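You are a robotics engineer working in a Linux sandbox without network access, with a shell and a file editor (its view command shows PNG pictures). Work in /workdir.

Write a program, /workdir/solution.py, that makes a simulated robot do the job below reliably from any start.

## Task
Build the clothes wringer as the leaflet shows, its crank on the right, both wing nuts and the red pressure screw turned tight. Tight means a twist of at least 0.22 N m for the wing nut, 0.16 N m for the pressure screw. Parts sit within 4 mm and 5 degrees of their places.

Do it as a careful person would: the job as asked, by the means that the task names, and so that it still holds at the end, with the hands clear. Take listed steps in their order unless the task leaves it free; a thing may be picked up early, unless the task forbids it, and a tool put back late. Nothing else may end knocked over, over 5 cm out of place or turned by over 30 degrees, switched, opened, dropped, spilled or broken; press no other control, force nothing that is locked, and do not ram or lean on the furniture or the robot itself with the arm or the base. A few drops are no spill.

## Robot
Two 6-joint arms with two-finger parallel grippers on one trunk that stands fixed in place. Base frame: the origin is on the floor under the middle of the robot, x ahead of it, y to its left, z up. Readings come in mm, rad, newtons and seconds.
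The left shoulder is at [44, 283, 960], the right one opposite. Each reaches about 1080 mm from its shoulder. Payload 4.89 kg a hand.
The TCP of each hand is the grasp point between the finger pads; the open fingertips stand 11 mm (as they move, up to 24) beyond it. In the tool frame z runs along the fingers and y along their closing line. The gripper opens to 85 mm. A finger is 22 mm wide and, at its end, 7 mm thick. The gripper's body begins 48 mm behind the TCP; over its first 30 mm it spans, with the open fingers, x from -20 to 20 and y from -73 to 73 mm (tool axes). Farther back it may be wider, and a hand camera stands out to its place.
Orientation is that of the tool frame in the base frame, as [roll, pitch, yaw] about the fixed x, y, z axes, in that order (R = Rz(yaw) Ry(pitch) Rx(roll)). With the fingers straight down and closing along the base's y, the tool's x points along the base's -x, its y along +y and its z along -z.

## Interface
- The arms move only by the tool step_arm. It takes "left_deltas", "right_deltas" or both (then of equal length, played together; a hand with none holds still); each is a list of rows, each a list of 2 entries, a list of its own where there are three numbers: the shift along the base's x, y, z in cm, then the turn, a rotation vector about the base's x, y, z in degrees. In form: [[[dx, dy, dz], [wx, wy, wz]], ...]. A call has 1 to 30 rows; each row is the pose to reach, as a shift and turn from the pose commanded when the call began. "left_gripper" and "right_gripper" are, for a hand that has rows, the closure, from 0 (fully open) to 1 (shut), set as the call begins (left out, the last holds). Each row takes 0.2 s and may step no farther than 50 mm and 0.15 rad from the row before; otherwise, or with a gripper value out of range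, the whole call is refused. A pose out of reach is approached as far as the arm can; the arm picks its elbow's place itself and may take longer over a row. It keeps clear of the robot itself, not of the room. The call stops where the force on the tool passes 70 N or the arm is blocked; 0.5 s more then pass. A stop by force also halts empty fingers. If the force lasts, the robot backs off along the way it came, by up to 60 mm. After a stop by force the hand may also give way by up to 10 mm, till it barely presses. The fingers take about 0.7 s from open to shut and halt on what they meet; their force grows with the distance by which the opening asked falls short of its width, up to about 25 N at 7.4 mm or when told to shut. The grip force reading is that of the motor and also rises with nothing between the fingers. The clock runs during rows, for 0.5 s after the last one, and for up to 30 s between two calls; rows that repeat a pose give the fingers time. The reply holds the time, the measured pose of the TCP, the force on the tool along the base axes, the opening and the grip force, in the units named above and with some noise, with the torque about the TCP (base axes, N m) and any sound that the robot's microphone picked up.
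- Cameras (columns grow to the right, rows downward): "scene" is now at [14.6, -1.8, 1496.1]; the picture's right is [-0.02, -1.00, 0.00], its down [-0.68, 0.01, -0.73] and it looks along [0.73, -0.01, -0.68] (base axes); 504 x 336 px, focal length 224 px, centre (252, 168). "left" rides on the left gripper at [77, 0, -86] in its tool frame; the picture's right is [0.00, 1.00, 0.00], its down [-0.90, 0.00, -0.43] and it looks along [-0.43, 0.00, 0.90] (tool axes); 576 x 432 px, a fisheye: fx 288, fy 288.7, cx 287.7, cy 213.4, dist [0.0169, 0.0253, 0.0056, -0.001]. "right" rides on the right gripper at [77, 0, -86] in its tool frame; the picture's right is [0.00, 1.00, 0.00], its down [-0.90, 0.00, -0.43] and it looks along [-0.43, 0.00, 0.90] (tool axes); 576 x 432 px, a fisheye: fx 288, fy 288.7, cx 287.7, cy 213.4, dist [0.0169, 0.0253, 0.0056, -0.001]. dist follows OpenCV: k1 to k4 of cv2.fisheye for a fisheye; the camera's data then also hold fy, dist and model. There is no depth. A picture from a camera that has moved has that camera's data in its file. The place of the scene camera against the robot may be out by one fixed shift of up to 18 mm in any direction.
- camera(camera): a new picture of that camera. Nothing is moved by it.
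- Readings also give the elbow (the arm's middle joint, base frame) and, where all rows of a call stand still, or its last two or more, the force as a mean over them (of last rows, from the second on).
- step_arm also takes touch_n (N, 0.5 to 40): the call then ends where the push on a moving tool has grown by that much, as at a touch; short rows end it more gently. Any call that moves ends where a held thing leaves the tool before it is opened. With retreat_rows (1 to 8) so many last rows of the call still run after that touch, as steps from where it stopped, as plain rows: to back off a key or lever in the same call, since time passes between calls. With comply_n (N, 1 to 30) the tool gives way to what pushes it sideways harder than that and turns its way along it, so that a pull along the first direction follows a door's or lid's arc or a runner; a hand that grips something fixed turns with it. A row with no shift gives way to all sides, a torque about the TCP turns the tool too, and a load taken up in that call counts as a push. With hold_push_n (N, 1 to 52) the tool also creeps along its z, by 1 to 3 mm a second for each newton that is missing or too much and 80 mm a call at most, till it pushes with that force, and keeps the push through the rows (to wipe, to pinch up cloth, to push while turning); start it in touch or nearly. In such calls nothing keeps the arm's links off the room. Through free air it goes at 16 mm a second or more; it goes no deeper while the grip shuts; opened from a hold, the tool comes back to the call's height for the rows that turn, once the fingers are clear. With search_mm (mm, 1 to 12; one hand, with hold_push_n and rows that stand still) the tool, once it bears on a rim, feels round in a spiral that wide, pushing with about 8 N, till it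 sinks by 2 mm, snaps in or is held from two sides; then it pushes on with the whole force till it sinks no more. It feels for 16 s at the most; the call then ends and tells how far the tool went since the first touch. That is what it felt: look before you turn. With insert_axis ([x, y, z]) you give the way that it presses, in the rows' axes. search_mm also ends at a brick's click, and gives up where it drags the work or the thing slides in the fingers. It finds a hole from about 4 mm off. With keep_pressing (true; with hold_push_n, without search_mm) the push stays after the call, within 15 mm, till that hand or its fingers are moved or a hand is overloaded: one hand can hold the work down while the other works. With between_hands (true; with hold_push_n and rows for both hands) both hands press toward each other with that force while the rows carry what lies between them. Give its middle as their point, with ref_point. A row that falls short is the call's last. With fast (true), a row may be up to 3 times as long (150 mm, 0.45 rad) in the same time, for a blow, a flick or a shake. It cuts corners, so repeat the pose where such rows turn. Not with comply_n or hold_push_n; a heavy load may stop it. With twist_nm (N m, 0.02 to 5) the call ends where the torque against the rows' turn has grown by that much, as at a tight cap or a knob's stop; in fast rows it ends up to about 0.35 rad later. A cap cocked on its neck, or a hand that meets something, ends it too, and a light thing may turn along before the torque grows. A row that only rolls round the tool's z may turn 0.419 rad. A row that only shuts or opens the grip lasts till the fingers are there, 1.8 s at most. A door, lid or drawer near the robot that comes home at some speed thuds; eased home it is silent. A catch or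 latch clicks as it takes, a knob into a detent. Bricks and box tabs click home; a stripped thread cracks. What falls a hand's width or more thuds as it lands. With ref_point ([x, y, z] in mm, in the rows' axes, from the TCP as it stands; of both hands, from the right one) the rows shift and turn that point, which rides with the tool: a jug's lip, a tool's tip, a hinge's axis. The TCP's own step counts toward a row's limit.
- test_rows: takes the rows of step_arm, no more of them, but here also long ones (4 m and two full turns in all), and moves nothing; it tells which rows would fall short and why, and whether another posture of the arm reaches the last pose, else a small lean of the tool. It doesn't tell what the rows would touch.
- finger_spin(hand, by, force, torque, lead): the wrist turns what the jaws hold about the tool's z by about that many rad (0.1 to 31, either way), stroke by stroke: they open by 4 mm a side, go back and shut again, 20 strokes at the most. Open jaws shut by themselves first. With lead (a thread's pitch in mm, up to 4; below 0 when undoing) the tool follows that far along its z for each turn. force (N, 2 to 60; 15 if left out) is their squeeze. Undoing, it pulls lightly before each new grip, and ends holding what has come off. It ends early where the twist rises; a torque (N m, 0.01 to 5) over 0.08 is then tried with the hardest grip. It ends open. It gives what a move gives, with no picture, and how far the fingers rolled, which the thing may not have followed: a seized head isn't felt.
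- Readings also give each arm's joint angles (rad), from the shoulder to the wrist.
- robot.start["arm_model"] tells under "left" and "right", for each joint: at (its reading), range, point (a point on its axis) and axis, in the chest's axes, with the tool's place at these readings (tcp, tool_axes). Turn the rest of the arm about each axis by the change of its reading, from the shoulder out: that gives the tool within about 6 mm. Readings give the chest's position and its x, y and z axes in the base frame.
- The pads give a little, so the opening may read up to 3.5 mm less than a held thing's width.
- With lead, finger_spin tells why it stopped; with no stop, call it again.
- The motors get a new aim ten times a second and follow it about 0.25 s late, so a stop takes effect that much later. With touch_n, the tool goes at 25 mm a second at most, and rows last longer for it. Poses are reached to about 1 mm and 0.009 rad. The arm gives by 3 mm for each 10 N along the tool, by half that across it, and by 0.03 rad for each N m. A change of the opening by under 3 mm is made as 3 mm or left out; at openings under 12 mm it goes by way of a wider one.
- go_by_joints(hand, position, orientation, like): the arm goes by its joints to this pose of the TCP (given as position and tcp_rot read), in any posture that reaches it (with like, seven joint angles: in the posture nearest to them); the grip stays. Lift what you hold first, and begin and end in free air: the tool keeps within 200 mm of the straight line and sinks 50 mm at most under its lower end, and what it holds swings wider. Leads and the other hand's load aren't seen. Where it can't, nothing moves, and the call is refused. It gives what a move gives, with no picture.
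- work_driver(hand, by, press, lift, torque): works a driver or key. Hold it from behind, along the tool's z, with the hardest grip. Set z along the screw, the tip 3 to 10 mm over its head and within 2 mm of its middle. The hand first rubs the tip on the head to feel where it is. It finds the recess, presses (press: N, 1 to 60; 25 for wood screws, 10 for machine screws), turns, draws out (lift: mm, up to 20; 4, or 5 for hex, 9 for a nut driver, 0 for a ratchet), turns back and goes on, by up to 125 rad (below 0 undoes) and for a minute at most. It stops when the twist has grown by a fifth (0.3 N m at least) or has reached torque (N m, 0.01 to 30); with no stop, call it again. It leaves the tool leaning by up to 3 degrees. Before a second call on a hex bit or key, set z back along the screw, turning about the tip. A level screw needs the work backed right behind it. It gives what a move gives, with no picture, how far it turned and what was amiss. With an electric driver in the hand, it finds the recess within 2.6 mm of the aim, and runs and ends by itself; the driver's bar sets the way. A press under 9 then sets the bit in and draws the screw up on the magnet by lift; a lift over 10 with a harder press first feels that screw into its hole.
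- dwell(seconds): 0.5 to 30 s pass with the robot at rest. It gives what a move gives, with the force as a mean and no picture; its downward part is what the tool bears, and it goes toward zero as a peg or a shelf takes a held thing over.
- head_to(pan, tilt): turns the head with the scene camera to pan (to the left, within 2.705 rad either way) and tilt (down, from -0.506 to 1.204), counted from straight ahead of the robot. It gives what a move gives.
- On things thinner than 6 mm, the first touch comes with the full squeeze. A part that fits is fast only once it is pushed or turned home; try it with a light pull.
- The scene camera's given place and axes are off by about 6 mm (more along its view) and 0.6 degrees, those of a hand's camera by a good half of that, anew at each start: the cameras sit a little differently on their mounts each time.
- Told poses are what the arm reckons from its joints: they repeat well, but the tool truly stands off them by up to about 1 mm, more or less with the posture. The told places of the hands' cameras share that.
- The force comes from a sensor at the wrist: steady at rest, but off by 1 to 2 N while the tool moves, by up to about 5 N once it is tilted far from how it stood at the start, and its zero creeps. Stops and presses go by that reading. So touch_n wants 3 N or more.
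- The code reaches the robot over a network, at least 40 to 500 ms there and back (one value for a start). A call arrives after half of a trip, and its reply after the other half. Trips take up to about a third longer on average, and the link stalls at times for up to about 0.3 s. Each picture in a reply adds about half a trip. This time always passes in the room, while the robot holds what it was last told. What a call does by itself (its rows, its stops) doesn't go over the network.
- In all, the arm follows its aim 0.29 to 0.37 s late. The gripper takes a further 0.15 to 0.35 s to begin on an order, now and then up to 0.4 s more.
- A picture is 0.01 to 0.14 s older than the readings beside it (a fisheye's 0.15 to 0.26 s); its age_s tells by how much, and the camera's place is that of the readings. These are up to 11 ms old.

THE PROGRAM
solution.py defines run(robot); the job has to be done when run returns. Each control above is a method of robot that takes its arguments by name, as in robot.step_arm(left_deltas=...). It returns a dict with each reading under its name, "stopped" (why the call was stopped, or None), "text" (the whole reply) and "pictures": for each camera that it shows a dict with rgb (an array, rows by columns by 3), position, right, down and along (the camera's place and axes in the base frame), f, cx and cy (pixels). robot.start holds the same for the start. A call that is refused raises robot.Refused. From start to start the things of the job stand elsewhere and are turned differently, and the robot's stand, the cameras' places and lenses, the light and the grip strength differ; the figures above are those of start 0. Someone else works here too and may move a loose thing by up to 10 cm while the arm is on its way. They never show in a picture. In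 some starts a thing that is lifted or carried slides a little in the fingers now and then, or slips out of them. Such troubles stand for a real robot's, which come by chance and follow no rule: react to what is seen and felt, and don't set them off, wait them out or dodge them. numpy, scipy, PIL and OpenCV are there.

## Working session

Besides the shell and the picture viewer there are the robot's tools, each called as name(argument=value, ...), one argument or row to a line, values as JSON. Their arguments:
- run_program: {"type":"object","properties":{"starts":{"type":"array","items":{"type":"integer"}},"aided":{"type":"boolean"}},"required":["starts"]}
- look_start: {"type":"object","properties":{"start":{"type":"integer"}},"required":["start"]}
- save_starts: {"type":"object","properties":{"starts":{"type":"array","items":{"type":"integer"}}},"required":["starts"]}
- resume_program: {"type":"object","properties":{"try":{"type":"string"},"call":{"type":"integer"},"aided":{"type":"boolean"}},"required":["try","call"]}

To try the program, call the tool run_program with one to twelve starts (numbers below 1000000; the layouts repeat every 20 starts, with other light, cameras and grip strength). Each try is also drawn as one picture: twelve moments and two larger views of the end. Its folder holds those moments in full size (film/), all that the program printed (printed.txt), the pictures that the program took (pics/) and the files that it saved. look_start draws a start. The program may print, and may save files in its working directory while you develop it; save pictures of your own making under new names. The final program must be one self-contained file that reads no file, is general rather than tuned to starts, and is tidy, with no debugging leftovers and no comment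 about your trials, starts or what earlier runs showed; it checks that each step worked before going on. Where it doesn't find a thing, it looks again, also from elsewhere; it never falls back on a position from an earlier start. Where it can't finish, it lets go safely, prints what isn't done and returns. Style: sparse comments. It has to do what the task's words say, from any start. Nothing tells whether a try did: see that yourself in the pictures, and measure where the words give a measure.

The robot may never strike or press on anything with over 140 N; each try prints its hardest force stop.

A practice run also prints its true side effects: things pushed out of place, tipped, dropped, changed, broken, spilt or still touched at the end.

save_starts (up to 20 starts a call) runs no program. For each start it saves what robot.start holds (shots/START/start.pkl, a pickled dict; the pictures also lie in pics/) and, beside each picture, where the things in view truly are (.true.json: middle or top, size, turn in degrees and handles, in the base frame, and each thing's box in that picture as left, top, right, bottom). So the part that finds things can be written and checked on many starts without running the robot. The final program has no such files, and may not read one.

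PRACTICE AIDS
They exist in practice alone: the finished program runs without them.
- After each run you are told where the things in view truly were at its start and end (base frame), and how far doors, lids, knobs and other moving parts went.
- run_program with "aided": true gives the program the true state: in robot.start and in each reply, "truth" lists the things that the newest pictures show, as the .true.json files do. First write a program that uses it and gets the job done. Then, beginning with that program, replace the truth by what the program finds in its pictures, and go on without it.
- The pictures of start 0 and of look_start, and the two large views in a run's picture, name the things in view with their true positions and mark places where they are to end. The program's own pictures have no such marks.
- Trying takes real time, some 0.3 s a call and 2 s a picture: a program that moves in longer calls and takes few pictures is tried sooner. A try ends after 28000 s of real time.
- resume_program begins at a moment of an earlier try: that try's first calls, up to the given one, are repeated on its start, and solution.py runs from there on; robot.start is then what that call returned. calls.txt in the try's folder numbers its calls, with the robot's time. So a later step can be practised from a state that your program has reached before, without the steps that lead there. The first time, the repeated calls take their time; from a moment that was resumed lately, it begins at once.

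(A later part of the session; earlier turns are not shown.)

```bash
cd /workdir && cat src/d_kin.py src/e_kinds.py src/e_search.py
```

```text
# ---------------------------------------------------------------- kinematics, collisions and paths

UPPER_ARM, FOREARM, WRIST_SIDE, WRIST_LINK, HAND = 425.0, 392.0, 134.0, 100.0, 242.0
JOINT_LOW = np.array([-1.5, -1.2, 0.25, -1.0, 0.3, -2.95])
JOINT_HIGH = np.array([1.5, 1.85, 2.7, 4.6, 2.84, 2.95])
LEVERS = np.array([900, 900, 600, 350, 300, 150])
DOWN = np.diag([-1.0, 1, -1, 1])
LENS = np.array([77.0, 0, -86])
SIGHT = unit([-0.43, 0, 0.9])

# Spheres over the links: weights of (root, elbow, wrist, bend, head, link axis, sideways axis), and the radius.
LINK_SPHERES = np.array(
    [(0, 0, 0, 1, 0, k, 0, 43) for k in (-20, 10, 40, 70)]
    + [(0, 0, 1, 0, 0, 0, k, 44) for k in (-100, -70, -40, -10, 20)]
    + [(0, k, 1 - k, 0, 0, 0, 0, 44 + 18 * k) for k in np.linspace(0.1, 1, 10)]
    + [(k, 1 - k, 0, 0, 0, 0, -138, 66) for k in np.linspace(0, 0.75, 6)])


def dot(a, b):
    return (a * b).sum(-1)


class Linkage:
    """One arm in its elbow-up posture; side is 1 on the left and -1 on the right."""

    def __init__(self, side, root):
        self.side, self.root = side, root

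    def chain(self, qs):
        """The tool poses and link spheres for rows of joint angles."""
        s, q = self.side, np.reshape(qs, (-1, 6)).T[..., None]
        out, across = np.cos(q[0]) * EX - s * np.sin(q[0]) * EY, s * np.sin(q[0]) * EX + np.cos(q[0]) * EY
        way = lambda angle: np.sin(angle) * out + np.cos(angle) * EZ
        elbow = self.root + UPPER_ARM * way(q[1])
        wrist = elbow + FOREARM * way(q[1] + q[2])
        link = way(q[1] + q[2] - q[3] + np.pi / 2)
        z = np.sin(q[4]) * np.cross(across, link) - s * np.cos(q[4]) * across
        x = -np.cos(q[5]) * link + s * np.sin(q[5]) * np.cross(z, link)
        bend = wrist - s * WRIST_SIDE * across
        head = bend + WRIST_LINK * link
        tools = np.tile(np.eye(4), (len(z), 1, 1))
        tools[:, :3] = np.stack([x, np.cross(z, x), z, head + HAND * z], 2)
        centres = LINK_SPHERES[:, :7] @ np.stack([self.root + 0 * z, elbow, wrist, bend, head, link, s * across], 1)
        return tools, np.dstack([centres, np.tile(LINK_SPHERES[:, 7], (len(z), 1))])

    def spheres(self, qs, hand):
        tools, links = self.chain(qs)
        return np.concatenate([carried(tools, hand), links], 1)

    def joints(self, tools, slack=0.0):
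        """The joint angles for tool poses; NaN where one is out of reach."""
        s, tools = self.side, np.asarray(tools)
        x, z = tools[..., :3, 0], tools[..., :3, 2]
        head = tools[..., :3, 3] - HAND * z - self.root
        radius2 = head[..., 0] ** 2 + head[..., 1] ** 2 - WRIST_SIDE ** 2
        azimuth = np.arctan2(head[..., 1], head[..., 0]) + s * np.arctan2(WRIST_SIDE, np.sqrt(np.abs(radius2)))
        out = np.stack([np.cos(azimuth), np.sin(azimuth), 0 * azimuth], -1)
        across = out[..., [1, 0, 2]] * (-1, 1, 0)
        link = unit(np.cross(z, across) + 1e-9)
        r, h = dot(head - WRIST_LINK * link, out), head[..., 2] - WRIST_LINK * link[..., 2]
        cosine = np.clip((r * r + h * h - UPPER_ARM ** 2 - FOREARM ** 2) / (2 * UPPER_ARM * FOREARM), -1, 1)
        elbow = np.arccos(cosine)
        shoulder = np.arctan2(r, h) - np.arctan2(FOREARM * np.sin(elbow), UPPER_ARM + FOREARM * cosine)
        pitch = shoulder + elbow + np.pi / 2 - np.arctan2(dot(link, out), link[..., 2])
        q = np.stack([-s * azimuth, shoulder, elbow, (pitch + 1.3) % (2 * np.pi) - 1.3,
                      np.arccos(np.clip(-s * dot(z, across), -1, 1)),
                      np.arctan2(s * dot(x, np.cross(z, link)), -dot(x, link))], -1)
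        fine = np.all((q > JOINT_LOW - slack) & (q < JOINT_HIGH + slack), -1) & (radius2 > 1e4)
        return np.where(fine[..., None], q, np.nan)

    def along(self, tools, slack=0.0):
        """The joint angles for a run of nearby poses, or None unless the arm passes through all of them."""
        qs = self.joints(tools, slack)
        return None if np.isnan(qs).any() or np.abs(np.diff(qs, axis=0)).max(initial=0) > 1 else qs


def strain(q):
    """A cost for postures near the stretched elbow, the straight wrist or the end of the last joint."""
    excess = [3 * (0.55 - q[..., 2]), 3 * (abs(q[..., 4] - np.pi / 2) - 1), 2 * (abs(q[..., 5]) - 2.6)]
    return np.maximum(excess, 0).sum(0)


def carried(poses, spheres):
    poses = np.reshape(poses, (-1, 4, 4))
    centres = spheres[:, :3] @ poses[:, :3, :3].transpose(0, 2, 1) + poses[:, None, :3, 3]
    return np.dstack([centres, np.tile(spheres[:, 3], (len(poses), 1))])


class Cloud:
    """Spheres as an obstacle."""

    def __init__(self, spheres):
        self.centres, self.radii = spheres[:, :3], spheres[:, 3:]
        low, high = (self.centres - self.radii).min(0), (self.centres + self.radii).max(0)
        self.middle, self.half = (low + high) / 2, (high - low) / 2

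    def gap(self, points):
        return (cdist(self.centres, points) - self.radii).min(0)


def clearance(spheres, obstacles, cap=15.0):
    """For each set of spheres, its least distance from the obstacles, counted up to cap."""
    flat = spheres.reshape(-1, 4)
    least = np.full(len(flat), float(cap))
    for shape, T in obstacles:
        points = (flat[:, :3] - T[:3, 3]) @ T[:3, :3]
        beyond = np.abs(points - shape.middle) - shape.half
        near = np.flatnonzero(np.maximum(np.maximum(beyond[:, 0], beyond[:, 1]), beyond[:, 2]) - flat[:, 3] < least)
        for k in range(0, len(near), 4000):
            some = near[k:k + 4000]
            least[some] = np.minimum(least[some], shape.gap(points[some]) - flat[some, 3])
    return least.reshape(spheres.shape[:2]).min(1, initial=cap)


def find_path(linkage, start, goal, hand, obstacles, margin=14):
    """A smooth curve of joint angles that keeps clear of the obstacles, or None."""
    rise, draw_in = np.array([0, -1, 0, -1, 0, 0]), np.array([0, -0.55, 1, 0.45, 0, 0])
    random = np.random.default_rng(0)
    detours = [(k * rise, k * rise) for k in (0, 0.12, 0.25, 0.4)]
    for size in np.linspace(0.3, 1.1, 90):
        detours.append([size * (random.uniform(0, 0.8) * rise + random.uniform(-0.1, 1.3) * draw_in
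                                + random.normal(0, (0.2, 0, 0, 0.4, 0.4, 0.5))) for _ in range(2)])
    ends = np.maximum(clearance(linkage.spheres([start, goal], hand), obstacles, margin), -2) - 1.5
    for first, second in detours:
        knots = np.array([start, 0.85 * start + 0.15 * goal + first, 0.15 * start + 0.85 * goal + second, goal])
        span = np.abs(np.diff(knots, axis=0) * LEVERS).sum()
        u = np.linspace(0, 1, int(span / 15) + 8)[:, None]
        qs = np.hstack([(1 - u) ** 3, 3 * u * (1 - u) ** 2, 3 * u * u * (1 - u), u ** 3]) @ knots
        low, high = np.min([JOINT_LOW, start, goal], 0) - 1e-6, np.max([JOINT_HIGH, start, goal], 0) + 1e-6
        if np.any((qs < low) | (qs > high)):
            continue
        away = [np.linalg.norm((qs - q) * LEVERS, axis=1) for q in (start, goal)]
        needed = np.minimum(margin, np.minimum(*(end + 0.08 * d for end, d in zip(ends, away))))
        if all(np.all(clearance(linkage.spheres(qs[k::6], hand), obstacles, margin) >= needed[k::6])
               for k in (0, 3, 1, 4, 2, 5)):
            return qs
    return None


def timed(linkage, qs):
    """The tool poses, one for each row, that play a curve of joint angles with a soft start and stop."""
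    tools = linkage.chain(qs)[0]
    turns = np.linalg.norm(rotvec(tools[1:, :3, :3] @ tools[:-1, :3, :3].transpose(0, 2, 1)), axis=1)
    rows = np.max([np.linalg.norm(np.diff(tools[:, :3, 3], axis=0), axis=1) / 44, turns / 0.135,
                   np.abs(np.diff(qs, axis=0)).max(1) / 0.17], 0)
    clock = np.r_[0, np.cumsum(rows + 1e-9)]
    count = int(clock[-1]) + 3
    pace = np.minimum(np.minimum(np.arange(count) + 1, count - np.arange(count)) * 0.4, 1)
    moments = np.cumsum(pace) / pace.sum() * clock[-1]
    if np.diff(np.r_[0, moments]).max() > 1:
        moments = np.linspace(0, clock[-1], count + 1)[1:]
    return list(linkage.chain(np.column_stack([np.interp(moments, clock, q) for q in qs.T]))[0])


# ---------------------------------------------------------------- the kinds of parts

Grasp = namedtuple("Grasp", "T width cost")
Thread = namedtuple("Thread", "core span level pitch tight travel")
UPRIGHT = [np.eye(4)]
EITHER_WAY = [np.eye(4), rz(180)]
ANY_SIDE = [np.eye(4), rx(180), rx(90), ry(90)]
RUBBER = Shape([rod(0, [(-78, 19), (78, 19)])], 50)
HANDLE = Shape([box((-25, 25), (-6, 6), (39.5, 51.5)), rod(2, [(35, 9), (53, 9)])], 50)


class Kind:
    """rests: the attitudes in which it lies. twins: poses in its own axes that leave it looking the same.
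    holds: the ways to pinch it. stances: the poses about its seat in which it may be let go, with their costs.
    way: the offsets from the seat by which it comes in, the nearest first. base: the part that holds its seat."""

    def __init__(self, name, shape, colour, rests=UPRIGHT, seats=(), twins=EITHER_WAY, painted=None, holds=(),
                 stances=((np.eye(4), 0),), way=(), thread=None, base=None):
        self.name, self.shape, self.colour, self.rests, self.seats, self.twins = name, shape, colour, rests, seats, twins
        self.painted, self.holds, self.way, self.thread = painted or shape, holds, np.array(way, float), thread
        self.stances = [(T @ twin, cost) for T, cost in stances for twin in twins]
        self.long, self.base = bool(shape.half.max() > 50), base

    @cached_property
    def grasps(self):
        grasps = []
        for hold in self.holds:
            some = list(pinches(*hold))
            hands = carried([grasp.T for grasp in some], hand_spheres(round(some[0].width) + 5))
            grasps += itertools.compress(some, clearance(hands, [(self.shape, np.eye(4))], 2) > 1.2)
        return grasps


def pinches(closing, width, spots, depths, asides=(0,), cost=0.0):
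    """Grasps from all round the closing axis. spots: x, y, z and cost; depths: how far the fingertips pass them."""
    z = unit(np.cross(closing, EY if closing[0] else EX))
    for lean, flip in itertools.product(range(0, 360, 15), (0, 180)):
        R = turn(closing, lean) @ pose(R=np.c_[np.cross(closing, z), closing, z]) @ rz(flip)
        for spot, depth, aside in itertools.product(spots, depths, asides):
            yield Grasp(shift(*spot[:3]) @ R @ shift(aside, 0, depth - fingertip(width)), width,
                        cost + spot[3] + (max(depths) - depth) / 8 + abs(aside) / 12 + 0.5 * abs(np.sin(np.radians(2 * lean))))


def snatches(shape, T):
    """Rough grasps from above, on whatever of a lying part comes between the pads."""
    points = place(T, shape.points)
    for yaw, lean, aside, height in itertools.product(range(0, 360, 15), (0, -25, 25), range(-16, 17, 4), (1.5, 4, 7, 11)):
        middle = place(shift(*points.mean(0)) @ rz(yaw), (aside, 0, 0))
        tips = shift(*middle[:2], points[:, 2].min() + height + abs(lean) / 10) @ rz(yaw) @ ry(lean) @ DOWN
        between = place(inv(tips), points)
        between = between[(np.abs(between[:, 0]) < 10.5) & (between[:, 2] < -1)]
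        if len(between) < 20:
            continue
        low, high = between[:, 1].min(), between[:, 1].max()
        a, b = (between[np.abs(between[:, 1] - y) < 0.8][:, ::2] for y in (low, high))
        skew = np.linalg.norm(np.max([a.min(0) - b.max(0), b.min(0) - a.max(0), [0, 0]], 0)) / (high - low + 0.1)
        bite = min(np.minimum(11 - np.abs(side[:, 0]), -side[:, 1]).max() for side in (a, b))
        if 3 < high - low < 62 and skew < 0.25 and bite > 1.5:
            tool = tips @ shift(0, (low + high) / 2, -fingertip(high - low))
            yield Grasp(inv(T) @ tool, high - low, 8 * skew + 6 / bite + abs(lean) / 50)


def spread_along(y, z, reach, balance=0):
    return [(x, y, z, abs(x - balance) / 30) for x in np.linspace(-reach, reach, 7)]


def rocked(half_width, rolls, rises):
    return [(shift(z=rise + half_width * abs(np.sin(np.radians(roll)))) @ rx(roll), (roll / 12) ** 2 + rise / 4)
            for roll in rolls for rise in rises]


def bearing_holds(z):
    spot, depths, asides = [(0, 0, z, 0)], (-5, -2, 1, 4, 8), (-7, 0, 7)
    return [(EX, 25.2, spot, depths, asides), (EY, 25.7, spot, depths[2:], asides, 1), (EZ, 2 * z, spot, depths[2:], asides, 1)]


def rises(*heights):
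    return np.outer(heights, EZ)


ANY_YAW = [(rz(yaw), 0) for yaw in range(0, 180, 15)]
STAND = Kind("frame", FRAME, None)
PAN = Kind("drip pan", pan_shape(), "slate", seats=[shift(z=20) @ rz(90)],
           holds=[(EY, 57.5, spread_along(0, 14.5, 66), (4.5, 6.5, 9))], stances=rocked(26.5, (0, -8, 8, -15, 15), (0, 3)),
           way=[(0, 0, 14), (-90, 0, 105)])
WOOD = Kind("wooden bearing", bearing_shape(0, 11.8, 17.9, 22, 5.45, 9.9), "walnut", ANY_SIDE,
            [shift(0, s * POST_Y, SLOT_FLOOR) @ rz(90) for s in (1, -1)], holds=bearing_holds(11), way=rises(113, 155))
CRANK = Kind("crank roller", roller_shape(True), "white", [rx(-90), rx(90)], [shift(z=86) @ rz(-90)], UPRIGHT, RUBBER,
             [(rx(roll)[:3, 1], 38, spread_along(0, 0, 60, 25)[1:], (5, 12)) for roll in range(0, 180, 20)],
             [(rx(roll), (roll / 40) ** 2) for roll in range(-90, 91, 10)], rises(101, 145))
ROLLER = Kind("plain roller", roller_shape(False), "white", seats=[shift(z=124) @ rz(90)], painted=RUBBER,
              holds=[(EY, 38, spread_along(0, 0, 60), (5, 12))], stances=[(rx(roll), 0) for roll in range(0, 360, 15)],
              way=rises(63, 107))
BRASS = Kind("brass bearing", bearing_shape(28, 10.2, 3.9, 0, 6, 9.4), "brass", ANY_SIDE,
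             [shift(0, s * POST_Y, 118) @ rz(90) for s in (1, -1)], holds=bearing_holds(14), way=rises(65, 107))
SPRING = Kind("leaf spring", spring_shape(), "navy", [np.eye(4), rx(90)], [shift(z=146) @ rz(90)],
              holds=[(EY, 14.8, [(0, 0, 19.7, 0)], (5, 10)), (EZ, 7.5, [(0, 0, 19.7, 0)], (4, 9)),
                     (EY, 13.4, [(s * x, 0, z, x / 25) for x, z in ((30, 18), (48, 15), (66, 10)) for s in (1, -1)], (4, 8))],
              stances=rocked(12, (0, -10, 10, -20, 20), (0,)), way=rises(37, 80))
BAR = Kind("top bar", bar_shape(), "pale", [np.eye(4), rx(180)], [shift(z=POST_TOP) @ rz(90)],
           holds=[(EY, 48, spread_along(0, 10, 84), (3, 7, 11)), (EZ, 20, spread_along(0, 10, 75), (-12, -8, -2))],
           way=rises(38, 60))
NUT = Kind("wing nut", nut_shape(), "steel", [rx(115), np.eye(4), rx(90), rx(160)],
           [shift(-s * STUD_X, s * POST_Y, STUD_TOP - 6) for s in (1, -1)],
           holds=[(EX, 38, [(0, 0, 13, 0)], (2.5, 3.3, 4.2, 7), (-7.5, -6, 0, 6, 7.5), 1), (EY, 4, [(0, 0, 16, 0)], (3, 5, 14), (-6, 0, 6))],
           stances=ANY_YAW, way=rises(10, 35), thread=Thread(15, 38, -5, 1.0, 0.22, 5.5))
SCREW = Kind("pressure screw", screw_shape(), "red", [rx(90), np.eye(4)], [shift(z=POST_TOP + 1)], painted=HANDLE,
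             holds=[(EX, 50, [(0, 0, 45.5, 0)], (3, 5, 8), (-6, 0, 6), 1), (EY, 18, [(0, 0, 45, 0)], (5, 9))],
             stances=ANY_YAW, way=rises(23, 50), thread=Thread(18, 50, 29, 1.5, 0.16, 6), base=BAR)
FEED = Kind("feed board", feed_shape(), "pale", [np.eye(4), rx(-165), rx(90)], [shift(-46.3, 0, 94) @ rz(-90)], UPRIGHT,
            holds=[(EY, 45.4, spread_along(-0.3, 4.4, 84), (2.5, 5, 8)), (EY, 10.5, spread_along(-17.7, 15, 93), (2, 4.5), (0,), 0.5),
                   (unit((0, 10.5, 20.4)), 23, spread_along(-17.7, 10.2, 75), (5, 9), (0,), 0.5)],
            way=[(0, 0, 22), (-40, 0, 40)])
LEAFLET = [PAN, WOOD, CRANK, ROLLER, BRASS, SPRING, BAR, NUT, SCREW, FEED]


# ---------------------------------------------------------------- finding things

# For each colour, the middle and the spread of its tints.
TINTS = {"board": ((0.01, 0.01, -0.03), (0.035, 0.05, 0.2)), "shade": ((-0.05, -0.05, -0.55), (0.05, 0.08, 0.35)),
         "table": ((-0.39, -0.25, 0.4), (0.035, 0.035, 0.3)), "pale": ((-0.04, 0.04, 0.38), (0.04, 0.06, 0.17)),
         "walnut": ((0.14, -0.02, -0.7), (0.09, 0.12, 0.45)), "brass": ((0.03, 0.7, -0.45), (0.13, 0.28, 0.5)),
         "red": ((0.67, -0.25, -0.25), (0.15, 0.1, 0.4)), "steel": ((-0.22, -0.31, 0.1), (0.055, 0.07, 0.45)),
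         "white": ((-0.22, -0.27, 0.68), (0.03, 0.04, 0.15)), "slate": ((-0.29, -0.36, -0.18), (0.04, 0.05, 0.22)),
         "navy": ((-0.31, -0.48, -0.75), (0.07, 0.1, 0.4)), "green": ((-0.68, -0.12, -0.4), (0.13, 0.06, 0.3))}
GREYS = ("steel", "white", "slate", "navy")


def colour_map(view, board, colour):
    """For each pixel, the chance that it shows this colour; None where the view shows too little of the board."""
    if view.likely is None:
        tints = view.tints(board)
        if tints is None:
            return None
        view.likely = {name: (1 + (((tints - np.float32(middle)) / np.float32(spread)) ** 2).sum(2) / 4) ** -3.5
                       / np.float32(np.prod(spread)) for name, (middle, spread) in TINTS.items()}
    rivals = [name for name in TINTS if name == colour or name not in GREYS or colour != "steel"]
    return view.likely[colour] / (sum(view.likely[name] for name in rivals) + 0.3)


def match(kind, T, views, board, others, shifts=np.zeros((1, 3))):
    """How well the part's edges and outline agree with the pictures at T, for each of the shifts."""
    total, weight, back = np.zeros(len(shifts)), 1e-6, inv(T)
    for view in views:
        index, points, pixels, normals = view.edges_of(kind.shape, T, others)
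        trust = len(index) / (len(index) + 12)
        some = slice(None, None, len(index) // 90 + 1)
        index, points, pixels, normals = index[some], points[some], pixels[some], normals[some]
        if len(index) < 8:
            continue
        moved = view.project(points + shifts[:, None])
        doubled = np.c_[normals[:, 0] ** 2 - normals[:, 1] ** 2, 2 * normals[:, 0] * normals[:, 1]]
        score = (sample(view.flow, moved) * doubled).sum(2) @ kind.shape.shares[index] / kind.shape.shares[index].sum()
        colour = None if board is None else colour_map(view, board, kind.colour)
        if colour is not None:
            aside = np.vstack([-2.5 * normals, 2.5 * normals])
            ends, eye = place(back, view.eye + view.rays(np.tile(pixels, (2, 1)) + aside)), place(back, view.eye)
            inner, outer = kind.painted.blocks(eye, ends, True), ~kind.shape.blocks(eye, ends, True)
            contrast = inner / (inner.sum() + 2) - outer / (outer.sum() + 2)
            score += 0.5 * sample(colour, np.tile(moved, (1, 2, 1)) + aside) @ contrast
        nearness = trust / np.linalg.norm(points.mean(0) - view.eye)
        total, weight = total + nearness * trust * score, weight + nearness
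    return total / weight


def leanings(kind, middle, board):
    """Level, and tipped over the edges of the board that are near."""
    x, y, _ = place(inv(board), middle)
    edges = [(x - BOARD_FRONT, -EX), (105 - x, EX), (390 - y, EY), (390 + y, -EY)]
    near = [board[:3, :3] @ out for inward, out in edges if -32 < inward < 8]
    return [np.eye(4)] + [turn(np.cross(EZ, out), degrees) for out in near for degrees in (12, 25)]


def sunken(kind, T, board):
    """How far a part at this pose reaches into the board or the table."""
    points = place(inv(board) @ T, kind.shape.points)
    on_board = (points[:, 0] > BOARD_FRONT + 1.5) & (points[:, 0] < 105) & (np.abs(points[:, 1]) < 388.5)
    return np.max(np.where(on_board, 0, -BOARD_THICKNESS) - points[:, 2])


def resting(kind, R, middle, board):
    """The pose with this attitude that has its middle over the given point and lies on the board or the table."""
    T = pose(np.zeros(3), R[:3, :3])
    T[:3, 3] = middle - place(T, kind.painted.middle)
    return shift(z=sunken(kind, T, board)) @ T


def refine(kind, T, views, others=(), reaches=(5, 3, 2, 1.5), spread=(6, 6, 6, 0.12, 0.12, 0.2)):
    body = Body(kind.shape, T, spread)
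    fit([body], [view.but() for view in views], others, reaches)
    return body


def footprint(shape, T, points):
    """Which of the points lie straight under or over the shape."""
    middle, back = place(T, shape.middle), inv(T)
    under = np.abs(points - middle)[:, :2].max(1) < np.linalg.norm(shape.half)
    under[under] = shape.blocks(place(back, middle + 1e4 * EZ), place(back, points[under]), True)
    return under


def mosaic(views, board, grid, colours):
    """How much of these colours the pictures show at the points of the grid; near and steep views count most."""
    total, weight = np.zeros(len(grid)), 0.02
    for view in views:
        if colour_map(view, board, colours[0]) is not None:
            sight, pixels = view.eye - grid, view.project(grid)
            w = (300 * sight[:, 2] / (sight * sight).sum(1)) ** 2 * sample(view.clear, pixels) * view.inside(pixels)
            total, weight = total + w * sample(sum(colour_map(view, board, c) for c in colours), pixels), weight + w
    return np.float32(total / weight)


def seeds(kind, views, board, known, count):
    """The likeliest places and headings of a part, from the pictures laid over each other on the table."""
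    step = 3
    xs, ys = np.arange(-320, 140, step), np.arange(-560, 560, step)
    grid = place(board, box(xs, ys, [0]))
    taken = np.any([footprint(shape, T, grid) for shape, T in known], 0).reshape(len(xs), -1)
    taken = cv2.dilate(np.float32(taken), np.ones((3, 3)))
    ground = mosaic(views, board, grid, ["board", "shade", "table", "pale"]).reshape(taken.shape)
    ground = np.maximum(ground, 0.8 * taken)
    reach = int(np.linalg.norm(kind.shape.half) / step) + 6
    cells = np.arange(-reach, reach + 1) * step
    mean = lambda image, kernel: cv2.filter2D(image, -1, kernel / kernel.sum(), borderType=cv2.BORDER_REPLICATE)
    scores, labels = [], []
    for rest in kind.rests[:1 if kind.long else 2]:
        lying = rest @ shift(*-kind.painted.middle)
        height = -place(lying, kind.shape.corners)[:, 2].min()
        evidence = mosaic(views, board, grid + height * EZ, [kind.colour]).reshape(taken.shape) * (1 - taken)
        outline = np.float32(footprint(kind.painted, lying, box(cells, cells, [0]))).reshape(len(cells), -1)
        for degrees in range(0, 180, 3 if kind.long else 30):
            inner = cv2.warpAffine(outline, cv2.getRotationMatrix2D((reach, reach), degrees, 1), outline.shape)
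            outer = cv2.dilate(inner, np.ones((9, 9))) - cv2.dilate(inner, np.ones((3, 3)))
            stands_out = mean(evidence, inner) - 0.8 * mean(evidence, outer)
            scores.append(stands_out * np.abs(mean(ground, outer)) ** (0.5 if kind.long else 2))
            labels.append((height, heading(board) + degrees))
    scores, best, found = np.array(scores), np.max(scores, 0), []
    for _ in range(count):
        i, j = np.unravel_index(best.argmax(), best.shape)
        height, yaw = labels[scores[:, i, j].argmax()]
        found.append((best[i, j], place(board, (xs[i], ys[j], height)), yaw))
        claim = (4 * kind.painted.half[0] / step, 20) if kind.long else (16, 16)
        cv2.ellipse(best, ((int(j), int(i)), claim, float(heading(board) - yaw + 90)), -1, -1)
    return found


def best_views(views, point, others, count):
    views = [view for view in views if view.open_to(point[None] + 12 * EZ, others)[0]]
    return sorted(views, key=lambda view: np.sum((view.eye - point) ** 2) ** 1.5 / max(view.eye[2] - point[2], 1) ** 0.5)[:count]


def polish(kind, T, views, board, others):
    """Fits a part that lies near T; returns how well it then agrees with the pictures, and its pose."""
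    body = refine(kind, T, views, others, (6, 3, 2) if kind.long else (3, 2))
    if kind.long:
        shifts = np.outer(np.arange(-24, 25, 1.5), body.T[:3, 0])
        best = shifts[match(kind, body.T, views, board, others, shifts).argmax()]
        body = refine(kind, shift(*best) @ body.T, views, others, (3, 2))
    solid = [(shape, at) for shape, at in others if shape is not FIXTURES]
    buried = clearance(carried(body.T, kind.shape.spheres * (1, 1, 1, 0)), solid, 0)[0] < -4
    shown, whole = (sum(len(view.edges_of(kind.shape, body.T, hiders)[0]) for view in views) for hiders in (others, ()))
    score = match(kind, body.T, views, board, others)[0] + body.support * body.count / (body.count + 30)
    return score * min(1, 1.5 * shown / max(whole, 1)) - buried, body.T


def examine(kind, spot, yaw, views, board, others):
    """Tries the attitudes that a part may have at a spot; returns the best one's score and pose."""
    views, turns = best_views(views, spot, others, 5 if kind.long else 3), 180 * (3 - len(kind.twins))
    attitudes = []
    for k, rest in enumerate(kind.rests):
        odd = 0.06 * (k > 0)
        if kind.long:
            attitudes += [(odd + abs(roll) / 400, rz(yaw + half) @ rx(roll) @ rest) for half in range(0, turns, 180)
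                          for roll in ((0,) if kind.colour == "white" else (0, -16, 16))]
        else:
            attitudes += [(odd, lean @ rz(degrees) @ rest) for lean in leanings(kind, spot, board)
                          for degrees in range(0, turns if abs(rest[2, 2]) > 0.99 else 360, 15)]
    across = np.linspace(-7.5, 7.5, 7)
    shifts, tried = box(across, across, (-2, 3, 8) if kind.long else (-6, -2, 2)), []
    for odd, R in attitudes:
        T = resting(kind, R, spot, board)
        scores = match(kind, T, views, board, others, shifts)
        tried.append((scores.max() - odd, odd, shift(*shifts[scores.argmax()]) @ T))
    tried.sort(key=lambda t: -t[0])
    fitted = [(odd, *polish(kind, T, views, board, others)) for _, odd, T in tried[:3 if kind.long else 8]]
    return max(fitted, key=lambda f: f[1] - 2 * f[0])[1:]


def identify(kinds, views, board, known):
    """Finds parts of one colour anywhere on the table; returns a score and a pose for each."""
    spots = seeds(kinds[0], views, board, known, len(kinds) + (1 if kinds[0].long else 4))
    spots = [s for k, s in enumerate(spots) if k < len(kinds) or s[0] > 0.5 * spots[len(kinds) - 1][0]]
    others = known + [(FIXTURES, board)]
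    found = {kind: [examine(kind, spot, yaw, views, board, others) for _, spot, yaw in spots] for kind in set(kinds)}

    def merit(order):
        middles = [place(found[kind][k][1], kind.painted.middle) for kind, k in zip(kinds, order)]
        twice = len(middles) > 1 and np.linalg.norm(middles[0] - middles[1]) < 15
        return sum(found[kind][k][0] + spots[k][0] for kind, k in zip(kinds, order)) - twice

    return [found[kind][k] for kind, k in zip(kinds, max(itertools.permutations(range(len(spots)), len(kinds)), key=merit))]


def find_frame(views):
    """Finds the frame by its two green posts; returns it as a fitted body."""
    step, up = 5, np.outer(np.arange(60, 175, 14), EZ)
    xs, ys = np.arange(500, 1150, step), np.arange(-480, 480, step)
    greens = [cv2.GaussianBlur(np.log((view.rgb[..., 1] + 6.0) / (view.rgb[..., 0] + 6.0)), (0, 0), 1.5) for view in views]
    options = []
    for z in range(720, 790, 10):
        feet = box(xs, ys, [z])
        posts = sum(np.clip(sample(np.float32(green), view.project(feet[:, None] + up)), -0.3, 0.8).mean(1)
                    for view, green in zip(views, greens))
        posts = cv2.blur(np.float32(posts).reshape(len(xs), -1), (3, 5))
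        posts -= cv2.blur(posts, (15, 15))
        for yaw in range(-40, 41, 2):
            i, j = np.round(place(rz(yaw), (0, POST_Y / step, 0))[:2]).astype(int)
            pairs = np.minimum(np.roll(posts, (i, j), (0, 1)), np.roll(posts, (-i, -j), (0, 1)))
            i, j = np.unravel_index(pairs.argmax(), pairs.shape)
            options.append((pairs.max(), shift(xs[i], ys[j], z) @ rz(yaw)))
    options.sort(key=lambda option: -option[0])
    across, bodies = np.linspace(-15, 15, 11), []
    for _, T in options[:6]:
        shifts = box(across, across, (-12, -6, 0, 6, 12))
        T = shift(*shifts[match(STAND, T, views, None, (), shifts).argmax()]) @ T
        bodies.append(Body(FRAME, T, (10, 10, 10, 0.002, 0.002, 0.1)))
        fit(bodies[-1:], [view.but(play=(3, 0.006)) for view in views], reaches=(8, 5, 3, 2))
    return max(bodies, key=lambda body: body.support)


def calibrate(frame, views):
    """Finds the frame's pose and each camera's place on its mount, from pictures of the frame and the pads."""
    body = Body(FRAME, frame, (8, 8, 5, 0.002, 0.002, 0.03), views=views)
    mounts, across = {view.name: np.eye(4) for view in views}, np.linspace(-16, 16, 17)
    for view in views:
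        shifts = box(across, across, [0]) @ view.T[:3, :3].T
        scores = match(STAND, frame, [view], None, (), shifts) - 0.002 * np.linalg.norm(shifts, axis=1)
        view.T = shift(*-shifts[scores.argmax()]) @ view.T
    for play, reaches in (((5, 0.004), (4, 3)), ((1, 0.002), (4, 3)), ((0.4, 0.001), (6, 4, 3)), ((0.4, 0.001), (2, 1.5))):
        pads = []
        for view in views:
            view.play = play
            if play[0] < 1:
                bare = view.but(T=view.rest, blockers=[], play=(1e-3, 1e-6))
                pads.append(Body(pads_shape(view.width), view.tool, [0.15] * 3 + [1e-3] * 3, views=[bare]))
        found = fit([body] + pads, views + [pad.views[0] for pad in pads], reaches=reaches, mounts=True)
        mounts = {name: mounts[name] @ found[name] for name in mounts}
        for view in views:
            view.rest = view.rest @ found[view.name]
    return body, mounts
```

```bash
cd /workdir && cat src/f_cell.py src/g_plan.py
```

```text
# ---------------------------------------------------------------- the robot and what it knows of the table

OPEN = 85
AIMS = np.array([rz(azimuth) @ ry(-lean) @ DOWN @ rz(roll) for lean in (5, 20, 35, 50, 65, 80)
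                 for azimuth in range(0, 360, 90 if lean < 10 else 20) for roll in range(0, 360, 45)])


class Setback(Exception):
    """A step went wrong and has to be thought over."""


class Part:
    def __init__(self, kind):
        self.kind, self.shape = kind, kind.shape
        self.T, self.seat, self.views, self.misses = None, None, [], []

    @property
    def seated(self):
        return self.seat is not None

    @property
    def middle(self):
        return place(self.T, self.shape.middle)


class Arm:
    def __init__(self, name, side, start):
        self.name, self.side = name, side
        self.linkage = Linkage(side, np.add(start["chest position"], start["arm_model"][name]["point"][0]))
        self.home = shift(500, side * 440, 1080) @ DOWN
        self.mount, self.load, self.grip, self.other, self.way_out = np.eye(4), None, None, None, []
        self.jams = 0
        self.read(start)
        self.parked = self.cloud([self.home])

    def read(self, reply):
        get = lambda key: np.array(reply[f"{self.name}_{key}"], float)
        self.T = pose(get("position"), Rotation.from_euler("xyz", get("tcp_rot")).as_matrix())
        self.q, self.width = np.delete(get("joint angles"), 2), float(get("gripper_width"))
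        self.force, self.torque = get("contact_force"), get("wrist_torque")
        if self.load:
            self.load.T = self.T @ self.grip

    def hand(self, width=None):
        """The spheres of the hand and its load, in the tool's axes."""
        spheres = hand_spheres(round(self.width if width is None else width))
        return np.vstack([spheres, carried(self.grip, self.load.shape.spheres)[0]]) if self.load else spheres

    def cloud(self, poses=()):
        qs = self.linkage.joints(poses, 0.1) if len(poses) else self.q
        return Cloud(self.linkage.spheres(qs, self.hand()).reshape(-1, 4)), np.eye(4)

    def blocker(self):
        return hand_shape(round(self.width)), self.T


class Cell:
    def __init__(self, robot):
        self.robot = robot
        self.arms = [Arm("left", 1, robot.start), Arm("right", -1, robot.start)]
        self.arms[0].other, self.arms[1].other = self.arms[::-1]
        self.board, self.frame, self.parts = None, None, []

    def bodies(self, *without):
        """The frame and the parts, as pairs of shape and pose."""
        return [(FRAME, self.frame)] + [(p.shape, p.T) for p in self.parts if p.T is not None and p not in without]

    def obstacles(self, *without):
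        if self.frame is None:
            return [(TRUNK, np.eye(4))]
        held = [arm.load for arm in self.arms]
        return ([(shape, self.board) for shape in (TABLE, BOARD, FIXTURES, KEEP_OUT)] + [(TRUNK, np.eye(4))]
                + self.bodies(*without, *held))

    def surroundings(self, arm):
        """What an arm keeps clear of on its free ways."""
        return self.obstacles() + [arm.other.cloud()] + ([] if self.board is None else [(LAYER, self.board)])

    def follow(self, arm, poses, width=None, **options):
        """Plays tool poses as rows; returns whether a touch or a twist ended them early."""
        base = arm.T
        if width is not None:
            options[arm.name + "_gripper"] = float(np.clip(1 - width / 85.3, 0, 1))
        for k in range(0, len(poses), 30):
            steps = [difference(T, base) for T in poses[k:k + 30]]
            rows = [[(d[:3] / 10).tolist(), np.degrees(d[3:]).tolist()] for d in steps]
            try:
                reply = self.robot.step_arm(**{arm.name + "_deltas": rows}, **options)
            except self.robot.Refused as error:
                raise Setback(f"a move was refused: {error}")
            for each in self.arms:
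                each.read(reply)
            stopped = reply["stopped"] or ""
            if "left the tool" in stopped:
                raise Setback("the part slipped out of the fingers")
            if "asked" in stopped:
                return True
            if stopped or "out of reach" in reply["text"]:
                raise Setback(stopped or "a pose was out of reach")
            base = poses[k:k + 30][-1]
        return False

    def line(self, arm, goal, pace=30, **options):
        """Moves the tool straight to the goal, by pace mm a row."""
        mm, degrees = apart(goal, arm.T)
        count = int(max(mm / pace, degrees / 7)) + 1
        return self.follow(arm, [blend(arm.T, goal, (k + 1) / count) for k in range(count)] + [goal], **options)

    def settle(self, arm, goal):
        for _ in range(3):
            mm, degrees = apart(goal, arm.T)
            if mm < 0.25 and degrees < 0.12:
                break
            self.line(arm, goal, 10)

    def jaws(self, arm, width):
        self.follow(arm, [arm.T], width)

    def path_to(self, arm, goal, width=None):
        q = arm.linkage.joints(goal, 0.05)
        if np.isnan(q).any():
            return None
        hand = np.unique(np.vstack([arm.hand(), arm.hand(width)]), axis=0)
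        return find_path(arm.linkage, arm.q, q, hand, self.surroundings(arm))

    def travel(self, arm, goal, width=None, path=None):
        path = self.path_to(arm, goal, width) if path is None else path
        if path is None:
            raise Setback("there is no free way for the arm")
        self.follow(arm, timed(arm.linkage, path) + [goal], width)

    def park(self, arm):
        if apart(arm.T, arm.home)[0] > 20:
            self.travel(arm, arm.home)

    def view(self, arm):
        picture = self.robot.camera(camera=arm.name)["pictures"][arm.name]
        return View(picture, arm.name, arm.mount, [(each.width, each.T) for each in (arm, arm.other)])

    def look(self, arm, points, distance, lean=25, unlike=(), hiders=(), shun=(), width=OPEN):
        """Takes a picture of the points from about this distance and lean, and from another side than the
        views in unlike. Returns None where the arm finds no such place."""
        centre, tools, reaches = points.mean(0), np.tile(AIMS @ ry(18), (3, 1, 1)), np.repeat((1, 1.3, 1.7), len(AIMS))
        sights = np.tile(AIMS[:, :3, 2], (3, 1))
        tools[:, :3, 3] = centre - distance * reaches[:, None] * sights - tools[:, :3, :3] @ LENS
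        qs = arm.linkage.joints(tools, -0.05)
        costs = 0.5 * np.abs(qs - arm.q).max(1) + strain(qs) + np.abs(slope(sights, -EZ) - lean) / 25 + 4 * (reaches - 1)
        for view in unlike:
            costs += np.maximum(50 - slope(sights, centre - view.eye), 0) / 15
            costs += np.maximum(60 - slope(tools[:, :3, 1], view.T[:3, 0]), 0) / 60 * (view.name == arm.name)
        options = [(costs[k], qs[k], tools[k]) for k in np.argsort(costs)[:np.isfinite(costs).sum()]]
        obstacles, hand, rated = self.surroundings(arm) + list(shun), arm.hand(width), []
        for cost, q, T in options:
            if len(rated) > 4 and cost > sorted(r[0] for r in rated)[2]:
                break
            if clearance(arm.linkage.spheres(q, hand), obstacles, 18)[0] >= 18:
                eye = place(T, LENS)
                seen = unit(points - eye) @ T[:3, :3] @ SIGHT > 0.72
                for shape, at in [(hand_shape(width), T), arm.other.blocker(), *hiders]:
                    seen &= ~shape.blocks(place(inv(at), eye), place(inv(at), points))
                rated.append((cost + 6 * (1 - seen.mean()), T))
        for _, T in sorted(rated, key=lambda r: r[0])[:6]:
            path = self.path_to(arm, T, width)
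            if path is not None:
                self.travel(arm, T, width, path)
                return self.view(arm)
        return None


# ---------------------------------------------------------------- choosing grasps

Plan = namedtuple("Plan", "cost first then")


def strung(T, offsets, step=14):
    """Poses from T along a run of offsets."""
    knots = np.vstack([np.zeros(3), offsets])
    points = [np.linspace(a, b, int(np.linalg.norm(b - a) / step) + 1, endpoint=False) for a, b in zip(knots, knots[1:])]
    return np.array([shift(*p) @ T for p in np.vstack(points + [knots[-1]])])


def cramped(room):
    return max(0, 5 - room) ** 2 / 8 if room > 0.9 else np.inf


class Stop:
    """An arm with a part in its fingers at the pose at. The part comes or goes by the offsets in way, the open hand
    by those in back. bound is what it costs at the least."""

    def __init__(self, arm, grasp, shape, at, way, obstacles, bound, q, taking):
        self.arm, self.grasp, self.shape, self.at, self.way, self.obstacles = arm, grasp, shape, at, way, obstacles
        self.bound, self.q, self.taking, self.opening, self.back = bound, q, taking, None, None

    @property
    def tool(self):
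        return self.at @ self.grasp.T

    def room(self, qs, width, more=()):
        if qs is None:
            return 0
        return clearance(self.arm.linkage.spheres(qs, hand_spheres(round(width))), self.obstacles + list(more), 5).min()

    @cached_property
    def cost(self):
        width, along, best = self.grasp.width, self.arm.linkage.along, np.inf
        if self.room(self.q, width + 2) < 0.9:
            return best
        qs = along(strung(self.tool, self.way))
        loaded = self.room(qs, width)
        if loaded < 0.9:
            return best
        straight = -45 * self.tool[:3, 2]
        for back in ([self.way[-1][2] * EZ], [straight, straight + 30 * EZ]):
            out = along(strung(self.tool, back))
            for gap in (8, 5, 3) if out is not None else ():
                extra = (8 - gap) ** 2 / (16 if self.taking else 80)
                if extra < best:
                    room = min(loaded, self.room(out, width + 2 * gap), self.room(out, width + 2 * gap, [(self.shape, self.at)]) + 1)
                    if extra + cramped(room) < best:
                        best, self.opening, self.back = extra + cramped(room), width + 2 * gap, back
        return self.bound + best + strain(qs).max() - strain(self.q)


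def cheapest(stops, limit=np.inf):
    best = None
    for stop in stops:
        if stop.bound >= limit:
            break
        if stop.cost < limit:
            best, limit = stop, stop.cost
    return best


class Planner:
    """Finds how a part gets to its seat: in one go, from hand to hand, or by way of the board."""

    def __init__(self, cell, part):
        self.cell, self.part, self.kind, self.obstacles = cell, part, part.kind, cell.obstacles(part)
        self.holder = next((arm for arm in cell.arms if arm.load is part), None)
        self.grasps = {arm: list(part.kind.grasps) for arm in cell.arms}
        self.ends = {}
        if self.holder:
            held = Grasp(inv(self.holder.grip), self.holder.width, 0)
            stop = Stop(self.holder, held, part.shape, part.T, None, [], 0, self.holder.q, True)
            self.grasps[self.holder].append(held)
            stop.cost, self.starts = 0, {(self.holder, id(held)): [stop]}
        else:
            rolls = range(0, 360, 15) if self.kind is ROLLER else [0]
            self.starts = self.stops([(part.T @ rx(roll), 0) for roll in rolls], self.lift(), True)

    def lift(self):
        x, y, z = place(inv(self.cell.frame), self.part.middle)
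        return rises(max(55, 240 - z) if abs(x) < 40 and abs(y) < 140 else 55)

    def stops(self, poses, way, taking):
        """The stops within reach for the part at these poses, by arm and grasp, the cheapest first."""
        stops = {}
        for arm, grasps in self.grasps.items():
            tools = np.array([T for T, _ in poses])[:, None] @ np.array([grasp.T for grasp in grasps])
            qs = arm.linkage.joints(tools)
            bounds = np.array([[cost] for _, cost in poses]) + strain(qs) + 0 * arm.linkage.joints(shift(*way[-1]) @ tools)[..., 0]
            bounds[tools[..., 2, 2] > 0.3] = np.nan
            for miss in self.part.misses:
                near = np.linalg.norm(tools[..., :3, 3] - miss[:3, 3], axis=-1) < 15
                bounds += 1.5 * near * (tools[..., :3, 2] @ miss[:3, 2] > 0.97) * (np.abs(tools[..., :3, 1] @ miss[:3, 1]) > 0.9)
            obstacles = self.obstacles + [arm.other.parked]
            for i, k in zip(*np.unravel_index(np.argsort(bounds, None)[:np.isfinite(bounds).sum()], bounds.shape)):
                stop = Stop(arm, grasps[k], self.kind.shape, poses[i][0], way, obstacles, bounds[i, k], qs[i, k], taking)
                stops.setdefault((arm, id(grasps[k])), []).append(stop)
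        return stops

    @staticmethod
    def direct(starts, ends, limit=9.0):
        bound = lambda key: starts[key][0].grasp.cost + starts[key][0].bound + ends[key][0].bound
        best = None
        for key in sorted(starts.keys() & ends.keys(), key=bound):
            own = starts[key][0].grasp.cost
            if bound(key) >= limit:
                break
            first = cheapest(starts[key], limit - own - ends[key][0].bound)
            then = first and cheapest(ends[key], limit - own - first.cost)
            if then:
                cost = own + first.cost + then.cost + 0.15 * np.abs(first.q - then.q).max()
                if cost < limit:
                    best, limit = Plan(cost, first, then), cost - 0.2
        return best

    def by_handover(self, limit):
        """The plan's second entry is the pair of stops in the air."""
        core = np.array([(0, 0, 5, 16), (0, 0, -50, 30), (0, 0, -105, 42), (0, 0, -170, 45), (0, 0, -240, 50), (82, 0, -97, 22)])
        best, tries = None, 0
        for giver in self.cell.arms:
            groups = [[stops for (arm, _), stops in table.items() if arm is who]
                      for table, who in ((self.starts, giver), (self.ends, giver.other))]
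            groups = [sorted(group, key=lambda stops: stops[0].grasp.cost + stops[0].bound)[:700] for group in groups]
            if not all(groups):
                continue
            a, b = (carried([stops[0].grasp.T for stops in group], core) for group in groups)
            gaps = (cdist(a[..., :3].reshape(-1, 3), b[..., :3].reshape(-1, 3)).reshape(len(a), 6, len(b), 6)
                    - core[:, 3, None, None] - core[:, 3]).min((1, 3))
            bounds = np.add.outer(*([stops[0].grasp.cost + stops[0].bound for stops in group] for group in groups))
            bounds += np.where(gaps > 8, np.maximum(30 - gaps, 0) / 20, np.inf)
            chosen = lru_cache(None)(lambda side, k: cheapest(groups[side][k], 6))
            for i, j in zip(*np.unravel_index(np.argsort(bounds, None), bounds.shape)):
                if bounds[i, j] >= limit or tries > 400:
                    break
                first, last = chosen(0, i), chosen(0, i) and chosen(1, j)
                if last:
                    cost = bounds[i, j] + first.cost - groups[0][i][0].bound + last.cost - groups[1][j][0].bound
                    tries += cost < limit
                    meeting = cost < limit and self.meeting(first, last, limit - cost)
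                    if meeting:
                        best, limit = Plan(cost + meeting[0], first, meeting[1:]), cost + meeting[0] - 0.5
        return best

    @cached_property
    def air(self):
        return np.array([self.cell.board @ shift(x, y, z) @ rz(yaw) @ rx(roll) @ shift(*-self.kind.painted.middle)
                         for x, y, z in box([-160], (-90, 0, 90), (110, 170, 250))
                         for yaw in range(0, 360, 30) for roll in range(0, 360, 30)])

    def meeting(self, first, last, limit):
        """Where in the air the part can pass from the first stop's grasp to the last one's."""
        pair = first, last
        qs = [stop.arm.linkage.joints(self.air @ stop.grasp.T, -0.1) for stop in pair]
        costs = (sum(strain(q) + 0.1 * np.abs(q - stop.q).max(1) for q, stop in zip(qs, pair))
                 + (self.air[:, 2, 3] - self.air[:, 2, 3].min()) / 200)
        for k in np.argsort(costs)[:12]:
            if not costs[k] < limit:
                break
            at, stops, sweeps = self.air[k], [], []
            for stop, q in zip(pair, qs):
                stops.append(Stop(stop.arm, stop.grasp, stop.shape, at, None, [], 0, q[k], True))
                stops[-1].opening, stops[-1].back = stop.grasp.width + 16, [-60 * stops[-1].tool[:3, 2]]
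                out = stop.arm.linkage.along(strung(stops[-1].tool, stops[-1].back, 35))
                if out is not None:
                    sweeps.append(stop.arm.linkage.spheres(out, hand_spheres(round(stops[-1].opening))))
            solid = self.obstacles + [(LAYER, self.cell.board)]
            if (len(sweeps) == 2 and clearance(carried(at, first.shape.spheres), solid, 20)[0] >= 20
                    and all(clearance(sweep, solid).min() >= 15 and clearance(sweep, [(first.shape, at)], 2).min() > 1.5
                            and clearance(sweep, [(Cloud(other[0]), np.eye(4))], 7).min() >= 7
                            for sweep, other in zip(sweeps, sweeps[::-1]))):
                return costs[k], *stops
        return None

    def clearings(self, rests):
        """Poses on free places of the board for these attitudes and all headings, the handiest places first."""
        board, step = self.cell.board, 6
        xs, ys = np.arange(-240, 121, step), np.arange(-402, 403, step)
        grid = box(xs, ys, [5])
        spots, solid = place(board, grid), [(FIXTURES, board)] + self.cell.bodies(self.part)
        inland = np.min([grid[:, 0] - BOARD_FRONT, 105 - grid[:, 0], 390 - np.abs(grid[:, 1])], 0)
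        room = np.minimum(clearance(np.c_[spots, np.zeros(len(spots))][:, None], solid, 45), 10 + 2 * inland)
        for rest, rank, yaw in itertools.product(rests, range(3), range(0, 360, 30)):
            R = rz(heading(board) + yaw) @ pose(R=rest[:3, :3])
            outline = place(rz(yaw) @ pose(R=rest[:3, :3]), self.kind.shape.points - self.kind.painted.middle)
            cells = np.round(outline[:, :2] / step).astype(int)
            reach = np.abs(cells).max()
            kernel = np.zeros((2 * reach + 1,) * 2, np.uint8)
            kernel[tuple((cells + reach).T)] = 1
            free = cv2.erode(np.float32(room).reshape(len(xs), -1), kernel).ravel()
            costs = np.where(free > 10, -free / 12 + np.abs(spots[:, 1]) / 200 + spots[:, 0] / 150, np.inf)
            for _ in range(rank):
                costs[np.linalg.norm(spots - spots[costs.argmin()], axis=1) < 70] = np.inf
            if costs.min() < np.inf:
                yield resting(self.kind, R, spots[costs.argmin()], board)

    def by_board(self, limit):
        """The plan's second entry is the stop that puts the part down."""
        best, count = None, 0
        rests = sorted(self.kind.rests[:1 if self.kind.long or self.kind is SCREW else 4], key=lambda rest: slope(rest[2, :3]))
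        rests = [rest @ twin for rest in rests for twin in (self.kind.twins if slope(rest[2, :3]) > 1 else UPRIGHT)]
        for at in self.clearings(rests):
            stops = self.stops([(at, 0)], rises(55), True)
            first = self.direct(self.starts, stops, limit)
            onward = first and self.direct(stops, self.ends, limit - first.cost)
            cost = first.cost + (onward.cost if onward else 9 + slope(at[:3, 2]) / 45) if first else np.inf
            if cost < limit:
                best, limit = Plan(cost, first.first, first.then), cost - 0.3
            count += best is not None
            if count > 14 and limit < 9:
                break
        return best

    def aside(self):
        """Only takes the part to a free place, in the attitude that it has and if need be with a rough grasp."""
        if self.holder:
            self.grasps = {self.holder: self.grasps[self.holder][-1:]}
        else:
            self.grasps = dict.fromkeys(self.cell.arms, self.kind.grasps + list(snatches(self.kind.shape, self.part.T)))
            self.starts = self.stops([(self.part.T, 0)], self.lift(), True)
        best = None
        for at in self.clearings([rz(-heading(self.part.T)) @ self.part.T]):
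            stops = self.stops([(shift(z=z) @ at, z / 8) for z in (0, 4, 9, 18)], rises(55), False)
            best = self.direct(self.starts, stops, best.cost - 0.3 if best else 16) or best
        return best

    def plan(self, seat, regrip=False):
        """Returns the name of the best way and its plan."""
        stances = [(self.cell.frame @ seat @ T, cost) for T, cost in self.kind.stances]
        self.ends = self.stops(stances, self.kind.way @ self.cell.frame[:3, :3].T, False)
        how, best = "seat", None if regrip else self.direct(self.starts, self.ends)
        ways = [("hand", self.by_handover)] * self.kind.long + [("board", self.by_board)]
        for name, way in ways:
            limit = best.cost - 3 if best else 16
            better = limit > 2 and way(limit)
            if better:
                how, best = name, better
            if best:
                return how, best
        return "aside", self.aside()
```

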